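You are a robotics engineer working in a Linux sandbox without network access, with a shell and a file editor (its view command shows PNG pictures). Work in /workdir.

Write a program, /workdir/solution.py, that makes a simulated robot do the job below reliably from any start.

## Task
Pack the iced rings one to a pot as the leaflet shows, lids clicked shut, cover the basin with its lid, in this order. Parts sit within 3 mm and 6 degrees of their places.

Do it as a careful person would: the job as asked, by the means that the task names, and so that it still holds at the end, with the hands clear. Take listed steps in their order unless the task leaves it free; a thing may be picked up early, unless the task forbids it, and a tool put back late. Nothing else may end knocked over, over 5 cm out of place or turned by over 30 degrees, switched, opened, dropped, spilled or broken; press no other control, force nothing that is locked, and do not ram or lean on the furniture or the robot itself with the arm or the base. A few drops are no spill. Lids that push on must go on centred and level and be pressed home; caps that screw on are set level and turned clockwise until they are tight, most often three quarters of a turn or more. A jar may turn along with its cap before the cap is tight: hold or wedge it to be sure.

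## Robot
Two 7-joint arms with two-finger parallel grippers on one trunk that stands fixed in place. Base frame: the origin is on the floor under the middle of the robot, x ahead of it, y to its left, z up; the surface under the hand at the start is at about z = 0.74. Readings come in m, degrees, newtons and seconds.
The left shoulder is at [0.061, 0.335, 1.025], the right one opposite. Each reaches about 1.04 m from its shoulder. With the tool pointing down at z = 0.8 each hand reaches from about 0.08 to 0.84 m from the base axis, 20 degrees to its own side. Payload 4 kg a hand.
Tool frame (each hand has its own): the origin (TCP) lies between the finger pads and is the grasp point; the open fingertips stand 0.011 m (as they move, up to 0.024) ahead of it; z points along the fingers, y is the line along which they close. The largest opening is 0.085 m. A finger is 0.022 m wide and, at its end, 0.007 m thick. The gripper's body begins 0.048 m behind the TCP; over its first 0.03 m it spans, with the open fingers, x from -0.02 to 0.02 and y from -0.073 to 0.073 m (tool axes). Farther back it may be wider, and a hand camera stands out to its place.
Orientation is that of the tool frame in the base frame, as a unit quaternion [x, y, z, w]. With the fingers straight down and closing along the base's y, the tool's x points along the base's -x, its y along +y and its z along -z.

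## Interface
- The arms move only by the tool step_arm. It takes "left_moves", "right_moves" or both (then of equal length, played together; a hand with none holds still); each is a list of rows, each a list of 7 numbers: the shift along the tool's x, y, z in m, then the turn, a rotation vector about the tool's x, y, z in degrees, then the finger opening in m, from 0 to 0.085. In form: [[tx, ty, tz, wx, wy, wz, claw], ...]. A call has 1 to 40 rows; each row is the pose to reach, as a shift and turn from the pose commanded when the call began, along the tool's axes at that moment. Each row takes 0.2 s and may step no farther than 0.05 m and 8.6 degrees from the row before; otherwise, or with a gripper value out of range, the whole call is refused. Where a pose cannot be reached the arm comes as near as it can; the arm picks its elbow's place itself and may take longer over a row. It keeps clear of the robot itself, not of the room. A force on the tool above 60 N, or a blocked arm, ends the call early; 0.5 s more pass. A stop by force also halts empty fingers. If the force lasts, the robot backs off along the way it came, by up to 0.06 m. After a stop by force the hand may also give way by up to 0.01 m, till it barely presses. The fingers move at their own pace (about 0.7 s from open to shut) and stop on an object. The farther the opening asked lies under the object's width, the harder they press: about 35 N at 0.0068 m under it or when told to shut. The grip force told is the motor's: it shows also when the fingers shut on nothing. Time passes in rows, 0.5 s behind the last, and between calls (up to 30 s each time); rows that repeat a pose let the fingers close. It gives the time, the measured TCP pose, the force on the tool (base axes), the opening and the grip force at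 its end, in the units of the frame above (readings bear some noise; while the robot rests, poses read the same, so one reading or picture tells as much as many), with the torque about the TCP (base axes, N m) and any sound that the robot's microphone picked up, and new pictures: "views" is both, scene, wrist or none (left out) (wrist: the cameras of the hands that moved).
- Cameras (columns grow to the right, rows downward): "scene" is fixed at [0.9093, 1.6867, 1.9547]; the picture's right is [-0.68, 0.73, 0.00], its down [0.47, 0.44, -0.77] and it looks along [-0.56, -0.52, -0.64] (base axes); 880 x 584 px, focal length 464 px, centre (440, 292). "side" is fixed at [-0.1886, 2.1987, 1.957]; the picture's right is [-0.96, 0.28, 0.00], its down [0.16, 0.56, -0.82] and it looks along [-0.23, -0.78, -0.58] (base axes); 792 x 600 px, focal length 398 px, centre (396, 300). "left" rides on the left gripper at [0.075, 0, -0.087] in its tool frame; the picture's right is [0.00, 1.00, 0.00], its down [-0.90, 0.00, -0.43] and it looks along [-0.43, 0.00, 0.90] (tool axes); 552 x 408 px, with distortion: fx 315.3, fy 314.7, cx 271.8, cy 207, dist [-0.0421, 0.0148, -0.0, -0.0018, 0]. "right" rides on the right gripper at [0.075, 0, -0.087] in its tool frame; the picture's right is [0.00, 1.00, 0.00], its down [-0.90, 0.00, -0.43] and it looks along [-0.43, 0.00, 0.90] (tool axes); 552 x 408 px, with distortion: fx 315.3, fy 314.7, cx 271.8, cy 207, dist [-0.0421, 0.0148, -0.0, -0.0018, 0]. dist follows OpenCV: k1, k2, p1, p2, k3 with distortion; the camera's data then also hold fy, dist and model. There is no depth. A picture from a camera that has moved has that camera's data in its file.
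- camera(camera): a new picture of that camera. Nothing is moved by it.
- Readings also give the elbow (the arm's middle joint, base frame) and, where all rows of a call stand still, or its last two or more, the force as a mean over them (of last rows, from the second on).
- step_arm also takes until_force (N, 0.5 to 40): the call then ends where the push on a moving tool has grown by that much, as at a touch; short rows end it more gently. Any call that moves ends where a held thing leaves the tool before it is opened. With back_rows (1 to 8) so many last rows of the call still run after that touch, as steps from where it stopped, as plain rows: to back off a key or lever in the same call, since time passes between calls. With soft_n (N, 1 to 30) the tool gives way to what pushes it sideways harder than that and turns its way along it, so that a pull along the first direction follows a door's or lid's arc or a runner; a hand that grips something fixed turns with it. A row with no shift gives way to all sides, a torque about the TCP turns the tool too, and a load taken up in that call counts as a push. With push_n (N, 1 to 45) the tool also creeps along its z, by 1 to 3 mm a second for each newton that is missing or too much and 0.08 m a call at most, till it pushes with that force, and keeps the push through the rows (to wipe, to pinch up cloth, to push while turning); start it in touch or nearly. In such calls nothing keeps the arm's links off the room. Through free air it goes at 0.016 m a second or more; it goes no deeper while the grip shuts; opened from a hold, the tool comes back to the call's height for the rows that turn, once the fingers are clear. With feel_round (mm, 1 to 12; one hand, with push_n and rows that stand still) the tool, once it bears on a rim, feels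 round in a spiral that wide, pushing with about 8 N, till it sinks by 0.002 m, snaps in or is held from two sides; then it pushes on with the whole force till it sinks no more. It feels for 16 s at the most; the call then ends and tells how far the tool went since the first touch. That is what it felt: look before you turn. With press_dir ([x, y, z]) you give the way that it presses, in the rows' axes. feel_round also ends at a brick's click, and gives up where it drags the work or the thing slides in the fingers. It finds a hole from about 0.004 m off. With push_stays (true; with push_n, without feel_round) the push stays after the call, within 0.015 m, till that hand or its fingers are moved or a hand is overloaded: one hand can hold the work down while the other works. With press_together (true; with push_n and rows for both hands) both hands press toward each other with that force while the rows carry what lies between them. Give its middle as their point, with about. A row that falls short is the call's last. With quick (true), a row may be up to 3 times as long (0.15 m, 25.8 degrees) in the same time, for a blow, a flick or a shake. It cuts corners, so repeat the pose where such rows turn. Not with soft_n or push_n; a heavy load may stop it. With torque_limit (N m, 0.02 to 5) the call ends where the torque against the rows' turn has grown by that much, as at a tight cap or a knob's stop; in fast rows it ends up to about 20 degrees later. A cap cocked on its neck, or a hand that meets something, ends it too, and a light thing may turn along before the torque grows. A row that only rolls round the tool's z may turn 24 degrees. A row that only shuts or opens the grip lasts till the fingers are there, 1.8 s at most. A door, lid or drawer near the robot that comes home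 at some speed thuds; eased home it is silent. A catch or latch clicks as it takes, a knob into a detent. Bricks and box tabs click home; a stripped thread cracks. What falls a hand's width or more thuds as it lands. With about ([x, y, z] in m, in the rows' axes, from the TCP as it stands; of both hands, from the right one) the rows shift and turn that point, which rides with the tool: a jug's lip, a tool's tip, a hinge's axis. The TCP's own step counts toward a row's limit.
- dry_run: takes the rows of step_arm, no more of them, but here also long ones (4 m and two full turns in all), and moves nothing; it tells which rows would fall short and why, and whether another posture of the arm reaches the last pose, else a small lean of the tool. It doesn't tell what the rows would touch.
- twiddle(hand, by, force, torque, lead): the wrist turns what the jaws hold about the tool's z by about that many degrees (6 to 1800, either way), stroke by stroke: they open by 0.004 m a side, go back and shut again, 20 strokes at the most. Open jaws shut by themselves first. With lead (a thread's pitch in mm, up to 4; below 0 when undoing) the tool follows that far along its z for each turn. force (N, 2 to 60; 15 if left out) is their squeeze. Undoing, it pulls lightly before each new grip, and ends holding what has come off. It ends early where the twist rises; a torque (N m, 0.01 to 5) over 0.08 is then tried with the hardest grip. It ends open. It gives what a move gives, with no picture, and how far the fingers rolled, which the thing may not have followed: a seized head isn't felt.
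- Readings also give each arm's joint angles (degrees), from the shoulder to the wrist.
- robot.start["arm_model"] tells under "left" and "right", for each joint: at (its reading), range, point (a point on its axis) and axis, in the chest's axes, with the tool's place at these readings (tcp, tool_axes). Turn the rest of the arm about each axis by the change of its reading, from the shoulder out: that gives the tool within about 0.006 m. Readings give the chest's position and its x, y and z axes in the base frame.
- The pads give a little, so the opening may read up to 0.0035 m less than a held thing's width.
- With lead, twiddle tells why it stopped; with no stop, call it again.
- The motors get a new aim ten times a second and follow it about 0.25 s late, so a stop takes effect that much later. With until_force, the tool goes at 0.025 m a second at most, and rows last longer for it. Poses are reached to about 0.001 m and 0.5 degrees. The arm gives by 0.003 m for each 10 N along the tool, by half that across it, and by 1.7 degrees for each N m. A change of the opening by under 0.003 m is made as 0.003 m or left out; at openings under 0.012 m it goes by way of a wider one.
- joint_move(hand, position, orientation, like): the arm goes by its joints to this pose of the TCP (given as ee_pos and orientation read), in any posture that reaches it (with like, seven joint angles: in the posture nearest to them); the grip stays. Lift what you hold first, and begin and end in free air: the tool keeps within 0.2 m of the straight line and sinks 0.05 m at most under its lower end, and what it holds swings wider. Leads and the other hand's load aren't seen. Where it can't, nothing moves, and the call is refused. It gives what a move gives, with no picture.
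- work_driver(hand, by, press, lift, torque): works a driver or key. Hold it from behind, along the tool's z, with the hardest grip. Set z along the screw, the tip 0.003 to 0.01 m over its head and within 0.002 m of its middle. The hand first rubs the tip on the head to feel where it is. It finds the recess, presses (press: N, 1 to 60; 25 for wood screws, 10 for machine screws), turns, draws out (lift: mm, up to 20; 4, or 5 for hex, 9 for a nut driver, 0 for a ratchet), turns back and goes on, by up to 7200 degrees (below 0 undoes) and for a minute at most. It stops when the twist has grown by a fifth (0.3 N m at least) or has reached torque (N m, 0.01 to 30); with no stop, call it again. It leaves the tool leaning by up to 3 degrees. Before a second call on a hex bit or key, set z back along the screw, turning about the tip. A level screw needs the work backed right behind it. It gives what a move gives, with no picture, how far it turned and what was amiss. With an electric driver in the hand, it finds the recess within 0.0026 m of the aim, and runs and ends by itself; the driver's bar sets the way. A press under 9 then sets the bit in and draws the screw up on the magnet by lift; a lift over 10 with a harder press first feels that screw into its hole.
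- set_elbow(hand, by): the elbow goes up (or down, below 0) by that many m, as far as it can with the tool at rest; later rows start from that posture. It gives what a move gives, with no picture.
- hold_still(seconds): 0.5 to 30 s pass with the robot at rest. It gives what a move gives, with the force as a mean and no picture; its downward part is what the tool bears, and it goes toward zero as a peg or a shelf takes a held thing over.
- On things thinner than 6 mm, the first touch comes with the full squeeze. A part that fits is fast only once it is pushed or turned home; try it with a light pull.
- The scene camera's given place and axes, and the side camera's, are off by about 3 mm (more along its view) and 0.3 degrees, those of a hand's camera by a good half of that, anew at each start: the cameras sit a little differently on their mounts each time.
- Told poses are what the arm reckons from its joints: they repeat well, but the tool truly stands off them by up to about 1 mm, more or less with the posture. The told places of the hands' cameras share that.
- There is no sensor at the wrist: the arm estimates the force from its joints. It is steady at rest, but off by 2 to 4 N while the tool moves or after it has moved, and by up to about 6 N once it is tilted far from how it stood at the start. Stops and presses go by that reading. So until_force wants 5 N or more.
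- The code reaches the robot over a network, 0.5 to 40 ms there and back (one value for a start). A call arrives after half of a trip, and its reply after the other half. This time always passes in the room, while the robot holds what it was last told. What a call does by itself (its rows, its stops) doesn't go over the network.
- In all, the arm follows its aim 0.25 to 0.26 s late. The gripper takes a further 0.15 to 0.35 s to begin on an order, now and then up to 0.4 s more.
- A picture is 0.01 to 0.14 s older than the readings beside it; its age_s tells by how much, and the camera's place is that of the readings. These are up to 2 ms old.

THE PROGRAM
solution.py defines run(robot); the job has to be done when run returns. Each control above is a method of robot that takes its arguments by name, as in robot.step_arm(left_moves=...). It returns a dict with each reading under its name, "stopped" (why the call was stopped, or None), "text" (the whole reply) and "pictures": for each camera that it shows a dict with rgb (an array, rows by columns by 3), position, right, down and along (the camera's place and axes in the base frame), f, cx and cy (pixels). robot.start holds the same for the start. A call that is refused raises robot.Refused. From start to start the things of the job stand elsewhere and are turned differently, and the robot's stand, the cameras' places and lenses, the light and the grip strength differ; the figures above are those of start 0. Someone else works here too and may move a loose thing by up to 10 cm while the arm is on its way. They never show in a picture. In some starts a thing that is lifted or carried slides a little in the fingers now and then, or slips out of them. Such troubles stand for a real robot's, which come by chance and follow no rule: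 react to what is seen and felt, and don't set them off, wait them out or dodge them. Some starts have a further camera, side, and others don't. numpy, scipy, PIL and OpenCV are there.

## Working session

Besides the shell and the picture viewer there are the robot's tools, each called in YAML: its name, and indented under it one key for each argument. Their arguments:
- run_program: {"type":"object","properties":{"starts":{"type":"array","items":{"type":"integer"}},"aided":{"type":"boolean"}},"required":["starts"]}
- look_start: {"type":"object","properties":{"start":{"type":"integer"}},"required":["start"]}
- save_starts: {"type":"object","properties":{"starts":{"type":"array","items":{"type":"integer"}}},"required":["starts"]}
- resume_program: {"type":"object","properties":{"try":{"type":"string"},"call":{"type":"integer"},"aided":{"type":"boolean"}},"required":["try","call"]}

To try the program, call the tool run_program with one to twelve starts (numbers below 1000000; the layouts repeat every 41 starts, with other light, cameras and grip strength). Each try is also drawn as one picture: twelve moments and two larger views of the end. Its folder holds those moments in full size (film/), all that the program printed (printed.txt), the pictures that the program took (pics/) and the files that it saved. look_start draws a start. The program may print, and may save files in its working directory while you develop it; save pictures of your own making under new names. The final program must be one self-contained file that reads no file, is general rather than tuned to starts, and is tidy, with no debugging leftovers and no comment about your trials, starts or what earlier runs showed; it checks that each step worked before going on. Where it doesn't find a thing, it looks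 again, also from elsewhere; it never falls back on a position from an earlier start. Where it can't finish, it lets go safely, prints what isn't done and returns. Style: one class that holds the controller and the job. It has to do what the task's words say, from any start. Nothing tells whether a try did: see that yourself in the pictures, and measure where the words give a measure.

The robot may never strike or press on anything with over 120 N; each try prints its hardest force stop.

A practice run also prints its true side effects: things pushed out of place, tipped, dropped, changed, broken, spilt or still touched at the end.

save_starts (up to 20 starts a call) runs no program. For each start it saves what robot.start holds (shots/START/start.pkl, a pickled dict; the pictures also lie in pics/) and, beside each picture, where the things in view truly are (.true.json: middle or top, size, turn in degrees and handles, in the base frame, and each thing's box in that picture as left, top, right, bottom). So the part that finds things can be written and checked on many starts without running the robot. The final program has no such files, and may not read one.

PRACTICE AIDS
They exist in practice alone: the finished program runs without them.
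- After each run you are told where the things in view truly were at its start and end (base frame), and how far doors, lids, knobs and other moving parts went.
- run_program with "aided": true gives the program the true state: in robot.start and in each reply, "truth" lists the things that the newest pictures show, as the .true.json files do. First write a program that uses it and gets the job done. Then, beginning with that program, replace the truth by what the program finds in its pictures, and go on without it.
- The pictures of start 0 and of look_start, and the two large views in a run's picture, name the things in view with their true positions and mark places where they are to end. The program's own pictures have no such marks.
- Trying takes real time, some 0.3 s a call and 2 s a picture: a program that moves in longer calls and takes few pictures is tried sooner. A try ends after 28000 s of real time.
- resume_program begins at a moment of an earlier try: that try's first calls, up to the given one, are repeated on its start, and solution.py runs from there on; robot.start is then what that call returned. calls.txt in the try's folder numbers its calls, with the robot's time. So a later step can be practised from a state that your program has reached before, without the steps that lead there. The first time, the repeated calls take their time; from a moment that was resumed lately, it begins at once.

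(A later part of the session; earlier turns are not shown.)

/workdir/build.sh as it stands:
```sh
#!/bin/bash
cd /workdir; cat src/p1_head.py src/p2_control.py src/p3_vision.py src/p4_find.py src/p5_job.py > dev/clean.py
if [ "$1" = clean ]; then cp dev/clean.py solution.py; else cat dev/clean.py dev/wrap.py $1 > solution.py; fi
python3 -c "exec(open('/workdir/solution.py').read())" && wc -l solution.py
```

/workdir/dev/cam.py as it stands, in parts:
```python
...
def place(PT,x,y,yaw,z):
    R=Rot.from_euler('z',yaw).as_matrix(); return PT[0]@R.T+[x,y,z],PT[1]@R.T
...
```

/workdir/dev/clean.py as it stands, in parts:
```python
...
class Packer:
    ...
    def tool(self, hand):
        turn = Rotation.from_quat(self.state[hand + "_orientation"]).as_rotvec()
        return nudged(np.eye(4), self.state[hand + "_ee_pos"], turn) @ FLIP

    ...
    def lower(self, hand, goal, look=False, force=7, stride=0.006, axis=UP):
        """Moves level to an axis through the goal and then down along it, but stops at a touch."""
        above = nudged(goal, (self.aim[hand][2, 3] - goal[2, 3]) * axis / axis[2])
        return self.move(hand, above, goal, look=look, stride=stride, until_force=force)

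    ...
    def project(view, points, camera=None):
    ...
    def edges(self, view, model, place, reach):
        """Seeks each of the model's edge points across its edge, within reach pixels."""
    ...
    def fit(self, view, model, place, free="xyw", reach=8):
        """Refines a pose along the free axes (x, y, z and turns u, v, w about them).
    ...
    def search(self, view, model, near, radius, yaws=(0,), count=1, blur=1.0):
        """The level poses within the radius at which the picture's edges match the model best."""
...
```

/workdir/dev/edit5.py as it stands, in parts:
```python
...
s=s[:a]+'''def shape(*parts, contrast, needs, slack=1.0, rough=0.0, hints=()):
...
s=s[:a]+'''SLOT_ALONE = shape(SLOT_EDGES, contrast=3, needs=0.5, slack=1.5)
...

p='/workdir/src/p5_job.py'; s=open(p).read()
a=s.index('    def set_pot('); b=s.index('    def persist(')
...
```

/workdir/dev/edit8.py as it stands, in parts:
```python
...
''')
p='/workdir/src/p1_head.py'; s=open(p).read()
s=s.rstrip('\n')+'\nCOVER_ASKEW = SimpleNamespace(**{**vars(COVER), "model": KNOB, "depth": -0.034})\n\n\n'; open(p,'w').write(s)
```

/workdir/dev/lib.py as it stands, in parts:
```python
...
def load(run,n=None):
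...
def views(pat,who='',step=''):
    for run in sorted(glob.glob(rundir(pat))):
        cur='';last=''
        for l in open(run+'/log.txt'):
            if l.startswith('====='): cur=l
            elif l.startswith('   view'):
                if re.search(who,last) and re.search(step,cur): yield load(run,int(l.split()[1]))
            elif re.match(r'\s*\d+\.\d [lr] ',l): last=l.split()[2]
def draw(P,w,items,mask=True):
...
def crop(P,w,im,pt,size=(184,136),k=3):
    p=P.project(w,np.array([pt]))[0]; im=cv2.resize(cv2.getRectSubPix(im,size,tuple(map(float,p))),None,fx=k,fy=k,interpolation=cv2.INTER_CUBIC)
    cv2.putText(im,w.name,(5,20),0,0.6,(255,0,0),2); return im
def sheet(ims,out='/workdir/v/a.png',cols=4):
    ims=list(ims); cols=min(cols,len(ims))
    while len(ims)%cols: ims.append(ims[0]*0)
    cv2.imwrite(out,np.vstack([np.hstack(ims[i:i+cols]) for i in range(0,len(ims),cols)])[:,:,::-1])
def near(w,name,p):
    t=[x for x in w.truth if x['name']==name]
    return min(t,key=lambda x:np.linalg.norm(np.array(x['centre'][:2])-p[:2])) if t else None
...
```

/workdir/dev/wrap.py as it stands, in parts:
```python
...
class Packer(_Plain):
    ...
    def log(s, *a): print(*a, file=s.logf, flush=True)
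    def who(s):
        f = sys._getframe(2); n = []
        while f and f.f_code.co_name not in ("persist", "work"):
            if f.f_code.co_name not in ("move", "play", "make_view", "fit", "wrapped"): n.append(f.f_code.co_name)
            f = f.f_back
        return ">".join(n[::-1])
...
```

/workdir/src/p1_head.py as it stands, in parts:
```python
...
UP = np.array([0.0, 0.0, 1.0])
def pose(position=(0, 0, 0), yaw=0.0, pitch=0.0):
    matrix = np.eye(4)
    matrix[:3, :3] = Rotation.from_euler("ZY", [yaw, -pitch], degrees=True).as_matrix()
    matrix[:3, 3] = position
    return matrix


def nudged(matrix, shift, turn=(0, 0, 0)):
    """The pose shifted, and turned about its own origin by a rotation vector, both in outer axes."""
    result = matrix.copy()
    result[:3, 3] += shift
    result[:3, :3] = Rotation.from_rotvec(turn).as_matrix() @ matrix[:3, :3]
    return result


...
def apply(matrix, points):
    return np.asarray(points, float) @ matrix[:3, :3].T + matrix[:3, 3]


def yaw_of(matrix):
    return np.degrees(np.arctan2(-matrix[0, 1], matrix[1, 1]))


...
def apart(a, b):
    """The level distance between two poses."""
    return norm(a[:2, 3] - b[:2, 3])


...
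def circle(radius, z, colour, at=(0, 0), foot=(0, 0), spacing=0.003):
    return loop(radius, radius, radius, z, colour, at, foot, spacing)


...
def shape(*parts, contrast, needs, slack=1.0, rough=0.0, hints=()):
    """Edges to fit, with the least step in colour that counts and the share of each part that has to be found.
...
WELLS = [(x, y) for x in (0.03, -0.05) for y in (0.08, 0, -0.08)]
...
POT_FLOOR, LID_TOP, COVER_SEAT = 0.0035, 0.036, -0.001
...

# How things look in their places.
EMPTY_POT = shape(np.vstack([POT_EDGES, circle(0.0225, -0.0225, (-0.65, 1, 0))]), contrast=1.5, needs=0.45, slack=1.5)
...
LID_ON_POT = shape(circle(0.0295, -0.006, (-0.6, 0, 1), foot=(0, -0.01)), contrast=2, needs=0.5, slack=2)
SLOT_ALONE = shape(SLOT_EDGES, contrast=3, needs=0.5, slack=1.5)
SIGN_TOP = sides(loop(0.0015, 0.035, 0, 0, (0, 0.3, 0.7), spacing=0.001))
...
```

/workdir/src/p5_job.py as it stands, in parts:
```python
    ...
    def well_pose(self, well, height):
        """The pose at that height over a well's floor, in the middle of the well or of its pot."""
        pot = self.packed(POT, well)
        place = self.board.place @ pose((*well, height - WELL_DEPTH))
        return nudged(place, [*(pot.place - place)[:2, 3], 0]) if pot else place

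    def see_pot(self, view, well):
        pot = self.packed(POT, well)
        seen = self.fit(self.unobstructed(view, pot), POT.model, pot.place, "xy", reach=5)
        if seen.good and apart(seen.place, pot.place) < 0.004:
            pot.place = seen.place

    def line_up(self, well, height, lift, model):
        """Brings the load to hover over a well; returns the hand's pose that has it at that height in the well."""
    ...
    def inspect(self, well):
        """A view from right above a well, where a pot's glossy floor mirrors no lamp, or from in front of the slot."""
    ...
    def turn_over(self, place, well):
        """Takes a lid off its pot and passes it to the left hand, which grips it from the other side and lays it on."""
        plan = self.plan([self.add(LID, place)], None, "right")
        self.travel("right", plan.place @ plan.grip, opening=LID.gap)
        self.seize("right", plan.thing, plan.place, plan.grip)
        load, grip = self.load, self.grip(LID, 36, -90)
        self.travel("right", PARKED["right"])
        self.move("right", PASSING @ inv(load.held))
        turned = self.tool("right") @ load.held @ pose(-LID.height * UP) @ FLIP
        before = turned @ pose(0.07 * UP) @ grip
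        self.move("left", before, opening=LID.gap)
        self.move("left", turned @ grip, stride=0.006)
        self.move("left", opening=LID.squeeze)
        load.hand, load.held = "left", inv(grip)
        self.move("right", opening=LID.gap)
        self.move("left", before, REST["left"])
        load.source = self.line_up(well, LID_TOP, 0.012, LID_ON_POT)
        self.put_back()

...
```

```bash
cd /workdir; ls runs | cut -c1-3 | uniq -c | tail -22; cat > dev/t_jolt.py <<'E'
import sys; sys.path.insert(0,'/workdir/dev')
from lib import *
R=[]
for r in sorted(sum((glob.glob('/workdir/runs/'+a) for a in sys.argv[1:]),[])):
    if not os.path.exists(r+'/log.txt'): continue
    txt=open(r+'/log.txt').read()
    for blk in txt.split('===== ')[1:]:
        if not blk.startswith('shut pot') or '!!!!' in blk: continue
        n=int(blk.split()[2]); L=blk.split('\n')
        def after(who):
            i=[k for k,l in enumerate(L) if len(l.split())>3 and l.split()[2].endswith(who)]
            if not i: return None,None
            i=i[-1]
            v=next((int(l.split()[1]) for l in L[i:] if l.startswith('   view')),None)
            return L[i],v
        l0,v0=after('line_up>lower'); l1,_=after('carry>lower'); lr,_=after('bring>release'); l2,v1=after('release>rise'); l3,v2=after('set_lid>press')
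        if None in (v0,v1,v2): continue
        S=[]
        for v in (v0,v1,v2):
            d=pickle.load(open(f'{r}/v{v:03d}.pkl','rb')); t=d['state'].get('truth') or []; t=t['things'] if isinstance(t,dict) else t
            b=[x for x in d['things'] if x[0]=='board'][0][1]; p=apply(b,(*WELLS[n-1],0))[:2]
            o=[]
            for nm in ('iced ring','biscuit pot'):
                c=[np.array(x['centre'][:2]) for x in t if x['name']==nm and norm(np.array(x['centre'][:2])-p)<.012]
                o.append(c[0] if c else np.full(2,np.nan))
            S.append(o)
        S=np.array(S)*1e3
        F=eval(re.search(r'F (\[.*?\])',l1).group(1)); e=re.search(r' e \[(.*?)\]',l1).group(1); yp=re.search(r'y(-?\d+) pi(-?\d+)',l1).groups()
        lf=[l for l in L if 'fit LID_ON_POT line_up' in l][-1]
        snap=''.join('S' if 'snap' in l else '-' for l in (l1,lr,l2))
        dr=S[1,0]-S[0,0]; dp=S[1,1]-S[0,1]; dr2=S[2,0]-S[1,0]; dp2=S[2,1]-S[1,1]
        if np.isnan(dr).any(): continue
        R.append((norm(dr-dp),norm(dr2-dp2),F[2],snap!='---'))
        if norm(dr-dp)>1.3 or norm(dr2-dp2)>1.3: print(r[-12:],n,'ring',dr.round(),'pot',dp.round(),'| press ring',dr2.round(),'pot',dp2.round(),'F',F,'e',e,yp,snap,lf.split('line_up')[1][:12],lf.split(' d ')[1])
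R=np.array(R,float); print(len(R), (R[:,0]>1.3).mean(), (R[:,1]>1.3).mean(), R[:,2].mean(), R[:,3].mean())
print(np.histogram(R[:,2],range(-2,10)))
E
python3 dev/t_jolt.py '0[2-4]*'
```

```text
      6 024
     12 025
      8 026
      4 027
      1 028
      1 029
      1 030
      1 031
      1 032
      1 033
      1 034
      6 035
      1 036
      1 037
      6 038
      8 039
      1 040
     12 041
      6 042
      6 043
     12 044
     12 045
s/020_start5 5 ring [0. 0.] pot [-1.  0.] | press ring [ 0. -1.] pot [1. 0.] F [0.9, -0.4, 3.4] e  0.2 -0.5  1.5 ('32', '36') ---  ok sup 1.00 [-1.1 -0.4  0. ] 
s/020_start6 1 ring [1. 1.] pot [0. 0.] | press ring [ 0. -1.] pot [0. 0.] F [-0.5, -0.4, 3.6] e  0.4 -0.   3.  ('34', '36') ---  ok sup 1.00 [1.2 0.3 0. ] 
s/020_start6 4 ring [0. 0.] pot [1. 1.] | press ring [0. 0.] pot [0. 0.] F [0.7, 0.1, 3.9] e 0.3 0.2 1.2 ('33', '36') ---  ok sup 1.00 [-0.  -0.3  0. ] 
s/020_start6 5 ring [1. 2.] pot [0. 0.] | press ring [ 0. -2.] pot [ 0. -1.] F [0.2, 0.2, 3.1] e 0.4 0.1 1.5 ('33', '36') ---  ok sup 1.00 [-0.4 -0.2  0. ] err [-0.3 -0.7] top 0.795 tilt 0
s/020_start8 1 ring [0. 1.] pot [1. 0.] | press ring [0. 0.] pot [0. 0.] F [1.5, 2.5, 3.1] e 0.7 0.2 1.1 ('31', '36') ---  ok sup 1.00 [-0.5 -0.1  0. ] 
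s/020_start8 6 ring [1. 1.] pot [ 1. -1.] | press ring [-1. -1.] pot [-1.  0.] F [0.8, 0.2, 3.9] e -0.1 -0.3  0.8 ('30', '30') -S-  ok sup 1.00 [-0.8 -0.2  0. ] 
/021_start11 1 ring [0. 1.] pot [0. 0.] | press ring [-1.  0.] pot [0. 1.] F [-1.2, 0.0, 2.3] e -0.2 -0.3  1.2 ('40', '36') ---  ok sup 1.00 [-0.1 -0.6  0. ] 
/021_start23 4 ring [0. 0.] pot [-1.  1.] | press ring [0. 0.] pot [0. 0.] F [0.3, 0.2, 3.3] e  0.3 -0.1  1.2 ('41', '36') ---  ok sup 1.00 [-0.3 -0.8  0. ] 
/021_start23 5 ring [0. 0.] pot [0. 0.] | press ring [ 1. -1.] pot [0. 0.] F [-0.5, 0.5, 2.3] e -0.4  0.5  1.3 ('31', '36') ---  ok sup 1.00 [-0.7 -0.3  0. ] 
s/021_start4 2 ring [0. 1.] pot [1. 0.] | press ring [ 0. -1.] pot [0. 0.] F [-1.2, 0.4, 0.5] e -0.   0.   0.5 ('23', '36') ---  ok sup 0.91 [-1.4 -0.6  0. ] 
s/021_start4 5 ring [2. 1.] pot [1. 0.] | press ring [-1. -1.] pot [-1.  0.] F [-1.6, 0.3, 2.7] e 0.5 0.1 1.2 ('32', '36') -S-  ok sup 1.00 [-1.3 -0.7  0. ] 
s/021_start9 2 ring [1. 1.] pot [0. 0.] | press ring [-1.  0.] pot [-1.  0.] F [-0.4, 1.4, -1.3] e -0.  -0.3  1.2 ('20', '36') ---  ok sup 0.98 [-0.6 -0.3  0. ] err [-0.7 -0.9] top 0.795 tilt 1
/022_start15 1 ring [0. 0.] pot [0. 0.] | press ring [0. 0.] pot [-1.  1.] F [0.0, 1.8, 3.4] e 0.  0.1 1.1 ('31', '42') ---  ok sup 0.72 [-0.  0.  0.] err [0.6 0.2] top 0.796 tilt 1
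/024_start32 2 ring [0. 1.] pot [-1.  0.] | press ring [ 0. -1.] pot [ 0. -1.] F [-0.4, -1.2, 6.2] e -0.   0.1  1.3 ('29', '36') ---  ok sup 0.98 [-0.9  0.   0. ] err [ 0. -0.] top 0.796 tilt 1
/035_start45 1 ring [1. 1.] pot [0. 0.] | press ring [ 0. -1.] pot [ 1. -1.] F [-0.7, -2.9, 1.1] e 0.4 0.3 1.2 ('32', '36') -S-  ok sup 1.00 [-0.2 -0.5  0. ] err [-0.3 -0.7] top 0.796 tilt 1
/035_start46 4 ring [0. 1.] pot [-1.  0.] | press ring [0. 0.] pot [0. 0.] F [1.0, 1.5, 4.8] e -0.2  0.3  1.4 ('31', '36') ---  ok sup 1.00 [-0.7 -0.2  0. ] 
038_start101 6 ring [0. 0.] pot [0. 1.] | press ring [-1.  1.] pot [0. 0.] F [1.6, -3.0, 2.9] e -0.1  0.3  1.4 ('20', '36') -S-  ok sup 1.00 [-0.5  0.3  0. ] err [0.2 1.7] top 0.795 tilt 0
038_start102 5 ring [0. 0.] pot [1. 1.] | press ring [ 0. -1.] pot [-1. -1.] F [-1.2, -2.0, 3.1] e 0.2 0.3 1.2 ('29', '36') -S-  ok sup 1.00 [-1.2 -0.6  0. ] 
038_start103 3 ring [0. 0.] pot [1. 1.] | press ring [0. 0.] pot [-1. -1.] F [-0.1, 0.6, 4.6] e 0.2 0.2 1.2 ('31', '36') -S-  ok sup 1.00 [-0.5 -0.6  0. ] 
038_start103 5 ring [0. 0.] pot [1. 1.] | press ring [-1.  1.] pot [-1.  0.] F [-0.4, 0.0, 3.5] e 0.  0.4 1.3 ('31', '36') -S-  ok sup 1.00 [-0.9 -0.7  0. ] err [-0.1 -0.5] top 0.795 tilt 0
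038_start104 1 ring [1. 2.] pot [0. 1.] | press ring [0. 0.] pot [0. 0.] F [-0.7, -1.0, 0.8] e -0.  -0.3  1.1 ('40', '36') -S-  ok sup 1.00 [-1.1 -0.5  0. ] 
038_start104 5 ring [0. 0.] pot [-1.  1.] | press ring [0. 0.] pot [ 0. -1.] F [-0.5, -0.7, 1.0] e -0.3 -0.3  1.6 ('40', '36') -S-  ok sup 1.00 [-0.8 -0.3  0. ] 
038_start104 6 ring [1. 0.] pot [0. 1.] | press ring [-1.  0.] pot [ 0. -1.] F [-0.3, 0.9, 2.9] e 0.2 0.4 1.5 ('30', '24') -S-  ok sup 0.65 [-1.9 -0.9  0. ] 
038_start106 1 ring [0. 0.] pot [-1.  0.] | press ring [0. 0.] pot [1. 1.] F [0.9, -0.3, 1.8] e -0.1  0.2  0.9 ('32', '36') ---  ok sup 1.00 [-0.3  0.   0. ] err [-1.1 -0.2] top 0.796 tilt 1
038_start106 4 ring [0. 0.] pot [0. 0.] | press ring [ 0. -1.] pot [1. 0.] F [-2.6, -0.7, 1.5] e 0.3 0.1 1.2 ('42', '36') ---  ok sup 1.00 [-0.2 -0.1  0. ] 
038_start106 6 ring [1. 1.] pot [0. 0.] | press ring [-1. -1.] pot [0. 0.] F [0.3, -0.5, 2.4] e 0.7 0.4 1.4 ('32', '36') -S-  ok sup 1.00 [-0.9 -0.7  0. ] 
039_start108 4 ring [0. 0.] pot [0. 1.] | press ring [1. 0.] pot [ 0. -1.] F [2.8, -0.1, 4.0] e 0.2 0.1 0.9 ('47', '36') ---  ok sup 1.00 [-0.1 -0.3  0. ] 
041_start101 3 ring [0. 0.] pot [0. 0.] | press ring [ 0. -1.] pot [-1. -2.] F [-0.6, -2.9, 5.3] e  0.1 -0.4  1.5 ('10', '36') ---  ok sup 1.00 [1.2 0.1 0. ] 
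041_start101 4 ring [ 1. -1.] pot [0. 0.] | press ring [0. 0.] pot [ 0. -1.] F [0.8, -0.6, 5.2] e  0.2 -0.1  1.4 ('30', '36') ---  ok sup 1.00 [-0.5  0.3  0. ] 
041_start101 6 ring [ 0. -1.] pot [1. 0.] | press ring [0. 1.] pot [-1.  1.] F [-0.2, -0.6, 4.5] e 0.3 0.1 1.1 ('10', '36') ---  ok sup 1.00 [-0.5  0.3  0. ] err [0.2 1.6] top 0.795 tilt 0
041_start112 2 ring [2. 2.] pot [1. 1.] | press ring [ 0. -1.] pot [ 0. -1.] F [-0.8, 0.5, 0.2] e 0.4 0.5 2.3 ('31', '36') -S-  ok sup 0.74 [-0.2  0.   0. ] err [0.8 0.2] top 0.797 tilt 3
041_start112 6 ring [1. 0.] pot [1. 0.] | press ring [ 0. -1.] pot [-1.  0.] F [-2.0, 1.1, 1.2] e 0.2 0.2 1.4 ('32', '30') -S-  ok sup 1.00 [-1.1 -0.2  0. ] 
041_start114 4 ring [1. 0.] pot [0. 1.] | press ring [-1.  0.] pot [0. 0.] F [-0.3, 1.7, 5.0] e 0.6 0.3 1.2 ('39', '36') -S-  ok sup 1.00 [-0.6 -0.2  0. ] err [-0.  -0.1] top 0.796 tilt 1
041_start114 5 ring [0. 0.] pot [0. 0.] | press ring [ 0. -1.] pot [1. 0.] F [1.2, 1.1, 5.3] e 0.2 0.2 1.1 ('39', '36') -S-  ok sup 1.00 [-0.8 -0.1  0. ] 
041_start115 6 ring [0. 1.] pot [-1.  0.] | press ring [-1. -1.] pot [ 0. -1.] F [0.8, 3.0, 4.2] e -0.4  0.1  1.  ('34', '36') -S-  ok sup 1.00 [ 0.  -0.3  0. ] 
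041_start116 4 ring [1. 1.] pot [0. 0.] | press ring [0. 0.] pot [0. 0.] F [-1.9, 0.3, 1.8] e 0.2 0.1 1.1 ('40', '36') -S-  ok sup 1.00 [-0.7 -0.5  0. ] 
041_start118 1 ring [-1.  1.] pot [0. 0.] | press ring [0. 0.] pot [0. 0.] F [-1.0, -0.2, 3.1] e 0.2 0.2 1.1 ('30', '42') ---  ok sup 0.72 [ 0.2 -0.1  0. ] err [ 1.2 -1.5] top 0.796 tilt 1
041_start119 1 ring [0. 0.] pot [1. 1.] | press ring [0. 0.] pot [0. 0.] F [0.2, 0.0, 2.1] e 0.2 0.4 1.  ('29', '36') ---  ok sup 1.00 [-0.8 -0.5  0. ] 
041_start119 2 ring [ 2. -1.] pot [1. 0.] | press ring [0. 0.] pot [0. 0.] F [0.8, -0.9, 3.1] e  0.7 -0.2  1.4 ('30', '36') ---  ok sup 1.00 [-1.  -0.2  0. ] err [-1.5  0.5] top 0.795 tilt 0
041_start119 3 ring [2. 0.] pot [0. 0.] | press ring [-1. -1.] pot [0. 0.] F [0.0, 0.0, 3.9] e  0.1 -0.5  1.3 ('29', '36') -S-  ok sup 1.00 [-0.9 -0.1  0. ] err [-1.4 -0.1] top 0.795 tilt 0
041_start119 4 ring [1. 0.] pot [0. 1.] | press ring [-1.  0.] pot [0. 0.] F [1.0, -0.6, 2.3] e 0.1 0.5 1.1 ('39', '36') ---  ok sup 1.00 [-0.6 -0.5  0. ] 
041_start121 5 ring [0. 1.] pot [-1.  0.] | press ring [0. 0.] pot [0. 0.] F [-0.2, -1.3, 2.1] e -0.5  0.2  1.4 ('30', '36') ---  ok sup 0.98 [-0.7 -0.6  0. ] 
041_start123 1 ring [-1.  0.] pot [ 0. -1.] | press ring [1. 0.] pot [0. 0.] F [0.6, -1.0, 1.7] e  0.5 -0.6  0.7 ('38', '36') ---  ok sup 1.00 [-0.3 -0.6  0. ] 
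045_start224 3 ring [-1.  1.] pot [0. 0.] | press ring [ 0. -1.] pot [0. 0.] F [1.4, -2.7, 2.9] e -0.6  0.2  0.9 ('10', '36') ---  ok sup 0.98 [-0.6 -0.1  0. ] 
045_start225 5 ring [1. 0.] pot [0. 0.] | press ring [ 0. -1.] pot [1. 0.] F [-0.9, 1.0, 4.3] e  0.6 -0.1  0.7 ('30', '36') ---  ok sup 1.00 [-0.2 -0.3  0. ] err [0.1 0.3] top 0.797 tilt 1
045_start226 1 ring [0. 1.] pot [0. 0.] | press ring [ 0. -1.] pot [1. 0.] F [-0.5, 0.1, 3.4] e -0.1  0.2  1.  ('41', '36') -S-  ok sup 1.00 [-0.4 -0.7  0. ] 
045_start226 2 ring [0. 0.] pot [0. 0.] | press ring [-1. -1.] pot [0. 0.] F [-0.3, -0.8, 2.2] e -0.6  0.1  0.9 ('31', '36') -S-  ok sup 1.00 [-0.6 -0.5  0. ] err [-0.8 -1.6] top 0.796 tilt 0
045_start227 1 ring [3. 0.] pot [0. 0.] | press ring [-1.  0.] pot [-1.  1.] F [-0.9, 0.4, 4.1] e 0.5 0.4 1.4 ('41', '36') -S-  ok sup 1.00 [-0.3  0.1  0. ] 
045_start227 6 ring [4. 1.] pot [1. 0.] | press ring [0. 0.] pot [ 0. -1.] F [-1.5, -0.1, 4.8] e  0.9 -0.5  2.3 ('30', '24') ---  ok sup 0.64 [-2.  -1.4  0. ] 
045_start228 2 ring [0. 0.] pot [-1.  1.] | press ring [0. 1.] pot [0. 0.] F [2.4, -0.7, 1.7] e  0.  -0.1  0.8 ('31', '36') ---  ok sup 1.00 [-0.6  0.   0. ] err [-0.7 -1.1] top 0.797 tilt 1
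045_start229 3 ring [0. 1.] pot [1. 0.] | press ring [-1. -1.] pot [-1.  0.] F [2.6, 0.8, 4.3] e -0.2  0.1  1.5 ('22', '36') -S-  ok sup 1.00 [-0.5  0.3  0. ] err [-0.5 -0.6] top 0.795 tilt 0
045_start229 4 ring [0. 0.] pot [0. 1.] | press ring [ 1. -1.] pot [ 0. -2.] F [0.8, 2.2, 1.6] e -0.1  0.1  0.8 ('42', '36') -S-  ok sup 1.00 [-0.3 -0.5  0. ] 
045_start232 1 ring [1. 0.] pot [0. 1.] | press ring [0. 0.] pot [ 0. -1.] F [-3.3, -1.5, 5.7] e  0.2 -0.3  1.6 ('30', '36') ---  ok sup 1.00 [0.8 0.  0. ] 
045_start232 3 ring [ 0. -1.] pot [0. 1.] | press ring [ 0. -1.] pot [-1. -1.] F [-3.6, -0.6, 4.5] e -0.1 -0.2  0.9 ('-0', '37') -S-  ok sup 1.00 [-1.2 -0.1  0. ] 
045_start232 6 ring [0. 1.] pot [1. 0.] | press ring [ 0. -1.] pot [-1.  0.] F [-2.4, -1.2, 5.9] e  0.3 -0.2  1.4 ('20', '36') ---  ok sup 1.00 [-0.5 -0.   0. ] 
045_start233 6 ring [2. 0.] pot [ 0. -1.] | press ring [-1. -1.] pot [-1. -1.] F [-1.9, 0.1, 6.6] e  0.4 -0.3  2.  ('26', '24') ---  ok sup 0.52 [-1.5 -0.5  0. ] 
045_start234 4 ring [0. 0.] pot [-1.  1.] | press ring [0. 0.] pot [ 1. -1.] F [0.6, -1.8, 3.8] e 0.1 0.  0.9 ('31', '36') ---  ok sup 1.00 [-0.1 -0.6  0. ] 
045_start234 6 ring [ 1. -1.] pot [0. 0.] | press ring [-1.  0.] pot [ 0. -1.] F [-1.6, -1.9, 5.9] e  0.2 -0.3  1.5 ('31', '24') ---  ok sup 0.61 [-0.6 -0.5  0. ] 
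313 0.13738019169329074 0.07028753993610223 3.2316293929712465 0.38338658146964855
(array([ 2,  7,  8, 49, 63, 86, 58, 30,  9,  1,  0]), array([-2, -1,  0,  1,  2,  3,  4,  5,  6,  7,  8,  9]))
```

```bash
cd /workdir; cat > dev/t_lidh.py <<'E'
import sys; sys.path.insert(0,'/workdir/dev')
from lib import *
ims=[];R=[]
for pat in sys.argv[1:]:
  for P,w in views(pat,who='line_up>lower',step='shut pot'):
    if not P.load: continue
    T=w.tool@P.load.held; s=P.fit(w,LID_ON_POT,T,'xy',reach=14)
    pitch=np.degrees(np.arcsin(w.tool[2,0])); ax=pose(yaw=yaw_of(w.tool))[:2,:2]
    t=near(w,'pot lid',T[:3,3]); err=np.full(2,np.nan)
    if t and norm(np.array(t['centre'][:2])-T[:2,3])<.01: err=(s.place[:2,3]-t['centre'][:2])@ax*1e3
    R.append([pitch,s.support,*((s.place-T)[:2,3]@ax*1e3),*err])
    if s.support<.8: ims.append(crop(P,w,draw(P,w,[(LID_ON_POT,s.place)],mask=False),T[:3,3],size=(240,200),k=2)); print(w.name,np.round(R[-1],2))
R=np.array(R)
for p in (24,30,36,42,48):
    m=np.abs(R[:,0]-p)<3
    if m.any(): print(p,m.sum(),np.nanmean(R[m,1:],0).round(2),np.nanstd(R[m,1:],0).round(2))
sheet(ims[:12])
E
python3 dev/t_lidh.py '04[145]*'
```

```text
112/v090 shut pot 2 [36.04  0.74 -0.15  0.09  0.76 -0.27]
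113/v136 shut pot 6 [48.01  0.71 -0.22  0.01   nan   nan]
114/v134 shut pot 6 [48.14  0.72  1.27  0.14   nan   nan]
116/v092 shut pot 2 [35.98  0.67  0.12 -0.09   nan   nan]
116/v121 shut pot 6 [23.96  0.61 -1.49  0.23   nan   nan]
117/v118 shut pot 5 [36.27  0.76 -0.06  0.15   nan   nan]
118/v088 shut pot 1 [42.06  0.72  0.13 -0.16  0.3  -1.9 ]
121/v124 shut pot 6 [29.49  0.78 -0.64  0.1    nan   nan]
123/v131 shut pot 6 [23.94  0.59 -0.92 -0.11   nan   nan]
220/v090 shut pot 1 [42.26  0.73 -0.09  0.23   nan   nan]
223/v129 shut pot 6 [23.78  0.5   0.94 -0.12   nan   nan]
227/v123 shut pot 6 [24.29  0.64 -2.43 -0.27   nan   nan]
228/v087 shut pot 1 [41.87  0.67  0.53  0.22   nan   nan]
230/v132 shut pot 6 [23.94  0.63 -0.84  0.34   nan   nan]
233/v125 shut pot 6 [24.09  0.52 -1.55  0.21   nan   nan]
234/v118 shut pot 6 [23.69  0.61 -0.75 -0.18   nan   nan]
235/v132 shut pot 6 [30.02  0.78 -1.27  0.13   nan   nan]
24 7 [ 0.58 -1.    0.01   nan   nan] [0.05 0.96 0.22  nan  nan]
30 8 [ 0.93 -0.84  0.09  0.08 -0.16] [0.09 0.35 0.23 0.   0.  ]
36 196 [ 0.99 -0.52  0.05 -0.39  0.05] [0.03 0.42 0.23 0.69 0.64]
42 3 [ 0.71  0.19  0.1   0.3  -1.9 ] [0.03 0.26 0.18 0.   0.  ]
48 2 [0.72 0.53 0.07  nan  nan] [0.01 0.74 0.07  nan  nan]/workdir/dev/t_lidh.py:16: RuntimeWarning: Mean of empty slice
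  if m.any(): print(p,m.sum(),np.nanmean(R[m,1:],0).round(2),np.nanstd(R[m,1:],0).round(2))
numpy/lib/_nanfunctions_impl.py:2015: RuntimeWarning: Degrees of freedom <= 0 for slice.
  var = nanvar(a, axis=axis, dtype=dtype, out=out, ddof=ddof,
```

View /workdir/v/a.png

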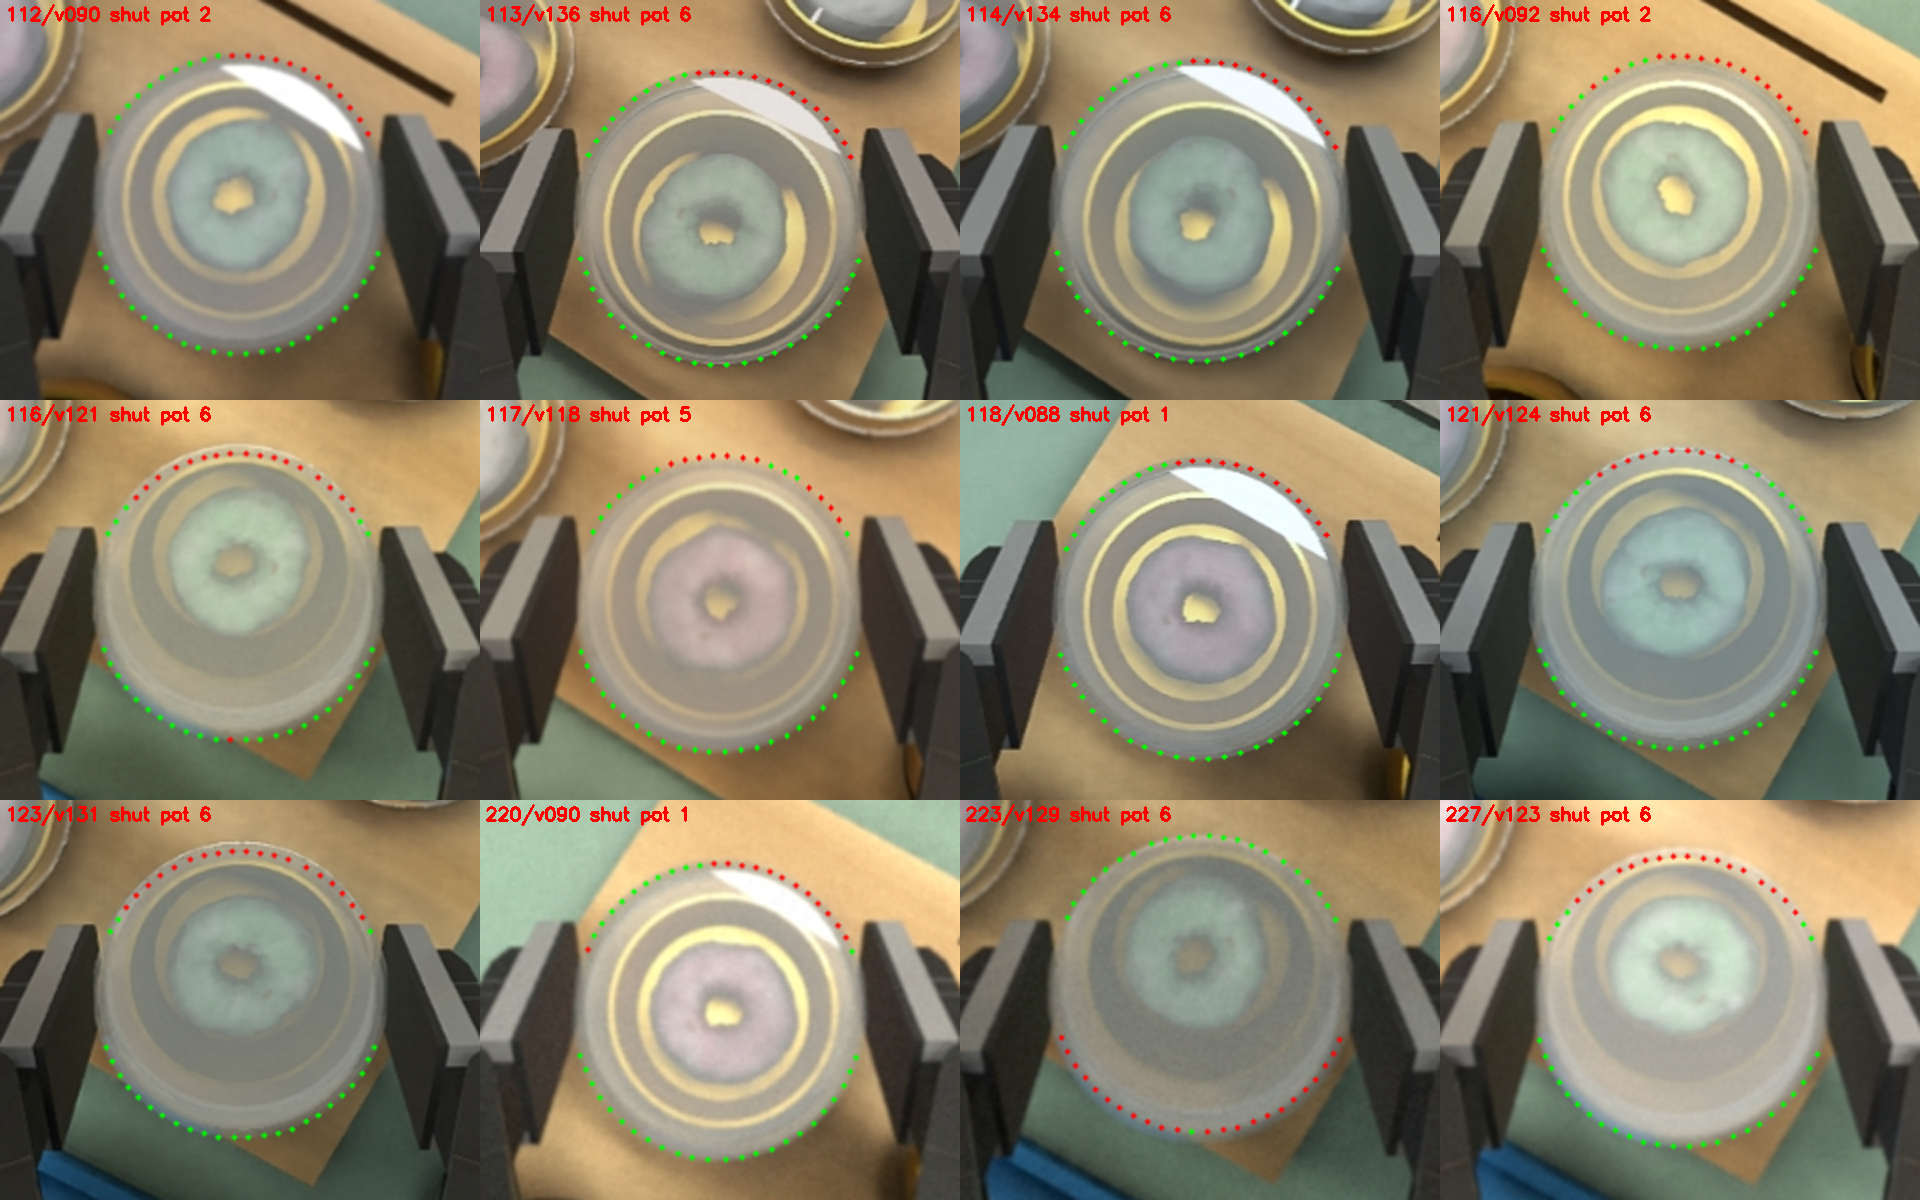

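```bash
cd /workdir; cat > dev/t_lidp.py <<'E'
import sys; sys.path.insert(0,'/workdir/dev')
from lib import *
V=[]
for pat in ('04[145]*','038*','039*'):
  for P,w in views(pat,who='line_up>lower',step='shut pot'):
    if P.load: V.append((P,w,w.tool@P.load.held,round(np.degrees(np.arcsin(w.tool[2,0]))/6)*6))
keep=[v for v in V if v[3]!=36]+[v for v in V if v[3]==36][::8]
print(len(keep))
# support function
rows=[]
M=shape(circle(0.0295,-0.006,(-0.6,0,1)),contrast=2,needs=.5,slack=2)
for P,w,T,p in keep:
    e=P.edges(w,M,T,9); pts=apply(T,M.points); nrm=M.normals@T[:3,:3].T; d=pts-w.camera[:3,3]
    tan=(d*nrm).sum(1)/-d[:,2]
    sc=norm(P.project(w,pts+1e-3*nrm)-P.project(w,pts),axis=1)
    for t,o,f,s in zip(tan,e.offset,e.found,sc):
        if f: rows.append((t,29.5-6*t+o/s))
rows=np.array(rows)
for a in np.arange(-.15,.65,.05):
    m=(rows[:,0]>a)&(rows[:,0]<=a+.05)
    if m.sum()>5: print(round(a+.025,3),m.sum(),np.percentile(rows[m,1],[25,50,75]).round(2),'model',round(max(29.5-6*(a+.025),29.5-16*(a+.025)),2))
for r,z,ft in ((.0295,-.006,(0,-.01)),(.028,0,(.0015,-.016)),(.0285,-.001,(.001,-.015)),(.029,-.002,(.0005,-.014)),(.0295,-.003,(0,-.013)),(.0295,-.002,(0,-.014)),(.028,0,(.0015,-.006)),(.0275,0,(.002,-.004))):
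    M=shape(circle(r,z,(-0.6,0,1),foot=ft),contrast=2,needs=.5,slack=2); out={}
    for P,w,T,p in keep:
        s=P.fit(w,M,T,'xy',reach=14); out.setdefault(p,[]).append((s.support,((s.place-T)[:2,3]@pose(yaw=yaw_of(w.tool))[:2,0])*1e3))
    print(r,z,ft,' | '.join(f"{p}: {np.mean(o,0)[0]:.2f} {np.mean(o,0)[1]:+.2f}±{np.std(o,0)[1]:.2f}" for p,o in sorted(out.items())))
E
python3 dev/t_lidp.py
```

```text
62
-0.025 78 [29.55 30.5  30.8 ] model 29.9
0.025 67 [29.21 29.73 30.17] model 29.35
0.075 188 [28.54 29.06 29.42] model 29.05
0.125 160 [28.23 28.56 28.92] model 28.75
0.175 748 [27.86 28.15 28.42] model 28.45
0.225 350 [27.93 28.21 28.43] model 28.15
0.275 764 [28.1  28.31 28.56] model 27.85
0.325 155 [27.96 28.25 28.53] model 27.55
0.375 201 [27.58 27.98 28.52] model 27.25
0.425 60 [27.85 28.15 28.59] model 26.95
0.475 96 [27.55 27.96 28.7 ] model 26.65
0.525 11 [27.03 27.25 27.71] model 26.35
0.0295 -0.006 (0, -0.01) 24: 0.59 -1.12±0.92 | 30: 0.94 -0.69±0.43 | 36: 1.00 -0.36±0.58 | 42: 0.71 +0.22±0.23 | 48: 0.72 +0.53±0.74
0.028 0 (0.0015, -0.016) 24: 0.93 +0.21±0.63 | 30: 0.91 +0.11±0.44 | 36: 0.99 -0.11±0.56 | 42: 0.71 -0.32±0.29 | 48: 0.70 -0.34±0.76
0.0285 -0.001 (0.001, -0.015) 24: 0.95 +0.21±0.62 | 30: 0.99 +0.17±0.44 | 36: 1.00 -0.08±0.56 | 42: 0.72 +0.06±0.28 | 48: 0.71 -0.11±0.77
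0.029 -0.002 (0.0005, -0.014) 24: 0.97 +0.19±0.60 | 30: 1.00 +0.09±0.45 | 36: 0.96 +0.03±0.60 | 42: 0.86 +0.26±0.26 | 48: 0.80 +0.25±0.78
0.0295 -0.003 (0, -0.013) 24: 0.98 +0.13±0.60 | 30: 0.93 +0.08±0.43 | 36: 0.61 +0.43±0.63 | 42: 0.79 +0.61±0.25 | 48: 0.71 +0.70±0.77
0.0295 -0.002 (0, -0.014) 24: 0.93 +0.51±0.61 | 30: 0.62 +0.55±0.41 | 36: 0.52 +0.81±0.58 | 42: 0.52 +0.92±0.29 | 48: 0.55 +0.85±0.75
0.028 0 (0.0015, -0.006) 24: 0.96 +0.04±0.61 | 30: 0.99 -0.15±0.47 | 36: 0.99 -0.28±0.56 | 42: 0.71 +0.20±0.24 | 48: 0.74 +0.47±0.77
0.0275 0 (0.002, -0.004) 24: 0.81 -0.37±0.61 | 30: 1.00 -0.20±0.44 | 36: 0.94 -0.02±0.63 | 42: 0.87 +0.40±0.25 | 48: 0.79 +0.62±0.78
```

```bash
cd /workdir; grep -l turn_over runs/*/log.txt; cat > dev/t_lids.py <<'E'
import sys; sys.path.insert(0,'/workdir/dev')
from lib import *
Ms={'old':LID_ON_POT,'new':shape(circle(.0285,-.001,(-0.6,0,1),foot=(.001,-.015)),contrast=2,needs=.5,slack=2)}
out={k:[] for k in Ms}
for pat in ('04[145]*',):
  for P,w in views(pat,who='release>rise|set_lid>press',step='shut pot'):
    well=WELLS[int(w.step.split()[-1])-1]; P.see_pot(w,well); G=P.well_pose(well,LID_TOP); ax=pose(yaw=yaw_of(w.tool))[:2,:2]
    for k,M in Ms.items():
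        s=P.fit(w,M,G,'xy'); out[k].append((s.support,s.shown,*((s.place-G)[:2,3]@ax*1e3),apart(s.place,G)*1e3))
for k,o in out.items():
    o=np.array(o); print(k,len(o),o.mean(0).round(2),o.std(0).round(2),np.percentile(o[:,0],[0,1,5,25]).round(2),np.percentile(o[:,4],[50,95,99,100]).round(2))
import subprocess
for f in subprocess.getoutput('grep -l turn_over /workdir/runs/*/log.txt').split():
  for P,w in views(os.path.dirname(f),who='release>rise|set_lid>press',step='shut pot'):
    well=WELLS[int(w.step.split()[-1])-1]; P.see_pot(w,well); G=P.well_pose(well,LID_TOP)
    r=[]
    for k,M in Ms.items():
        s=P.fit(w,M,G,'xy'); rim=P.fit(w,M,nudged(s.place,.01*UP),'xy'); r.append(f"{k} {s.support:.2f} {apart(s.place,G)*1e3:.1f} rim {((rim.place-G)[:2,3]*1e3).round(1)} {rim.support:.2f}")
    t=near(w,'pot lid',G[:3,3]); tt=(t['tilt'],((np.array(t['centre'][:2])-G[:2,3])*1e3).round(1)) if t and norm(np.array(t['centre'][:2])-G[:2,3])<.01 else ''
    print(f[14:27],w.name,w.who[-12:],r,tt)
E
python3 dev/t_lids.py
```

```text
runs/036_start44/log.txt
runs/037_start44/log.txt
old 472 [ 1.    1.    0.36 -0.05  0.48] [0.01 0.   0.31 0.23 0.2 ] [0.83 0.92 1.   1.  ] [0.48 0.82 0.9  0.92]
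new 472 [ 1.    1.    0.55 -0.05  0.64] [0.01 0.   0.33 0.23 0.26] [0.89 1.   1.   1.  ] [0.65 1.04 1.15 1.21]
036_start44/l 44/v002 shut pot 6 et_lid>press ['old 0.60 0.5 rim [1.3 0.4] 0.73', 'new 0.52 3.3 rim [0.9 0.6] 0.86'] 
036_start44/l 44/v003 shut pot 6 et_lid>press ['old 0.62 0.9 rim [1.2 0.3] 0.73', 'new 0.52 3.5 rim [0.7 0.5] 0.84'] 
036_start44/l 44/v004 shut pot 6 et_lid>press ['old 0.65 1.1 rim [0.9 0.1] 0.72', 'new 0.52 3.3 rim [0.4 0.4] 0.80'] 
037_start44/l 44/v002 shut pot 6 et_lid>press ['old 0.63 0.6 rim [0.9 1.7] 0.68', 'new 0.54 3.3 rim [0.9 0.6] 0.84'] 
037_start44/l 44/v003 shut pot 6 et_lid>press ['old 0.63 0.6 rim [0.8 1.8] 0.65', 'new 0.54 3.3 rim [0.9 0.6] 0.82'] 
037_start44/l 44/v004 shut pot 6 et_lid>press ['old 0.63 0.8 rim [0.7 1.6] 0.65', 'new 0.54 3.3 rim [0.8 0.4] 0.82'] 
037_start44/l 44/v007 shut pot 6 release>rise ['old 1.00 0.4 rim [ 0.4 -2.7] 0.38', 'new 1.00 0.6 rim [ 0.6 -2.7] 0.41'] 
037_start44/l 44/v009 shut pot 6 et_lid>press ['old 0.95 0.9 rim [-0.9 -2.9] 0.42', 'new 0.88 1.1 rim [-0.7 -0.9] 0.43'] 
```

```bash
cd /workdir; cp -r src bak/b32; python3 - <<'E'
import sys; sys.path.insert(0,'dev')
from ed import *
import inspect; print(inspect.getsource(sub))
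E
python3 - <<'E'
p='/workdir/src/p1_head.py'; s=open(p).read()
s=s.replace("SLOT_ALONE = ","LID_IN_HAND = shape(circle(0.0285, -0.001, (-0.6, 0, 1), foot=(0.001, -0.015)), contrast=2, needs=0.5, slack=2)\nSLOT_ALONE = ",1)
s=s.replace("# How things look in their places.","# How things look in their places and on the way there.")
open(p,'w').write(s)
p='/workdir/src/p5_job.py'; s=open(p).read()
assert s.count("0.012, LID_ON_POT)")==2
s=s.replace("0.012, LID_ON_POT)","0.012, LID_IN_HAND)")
a="""            tool = self.line_up(well, LID_TOP, 0.012, LID_IN_HAND)
            self.lower(self.busy, nudged(tool, -0.0015 * UP), stride=0.003)
"""
assert a in s
s=s.replace(a,"""            tool = self.line_up(well, LID_TOP, 0.012, LID_IN_HAND)
            self.lower(self.busy, tool, stride=0.002)
""")
open(p,'w').write(s)
E
./build.sh
```

```text
def sub(f,*pairs):
    p='/workdir/src/'+f; s=open(p).read()
    for a,b in zip(pairs[::2],pairs[1::2]):
        assert s.count(a)==1,(s.count(a),a); s=s.replace(a,b)
    open(p,'w').write(s)

1520 solution.py
```

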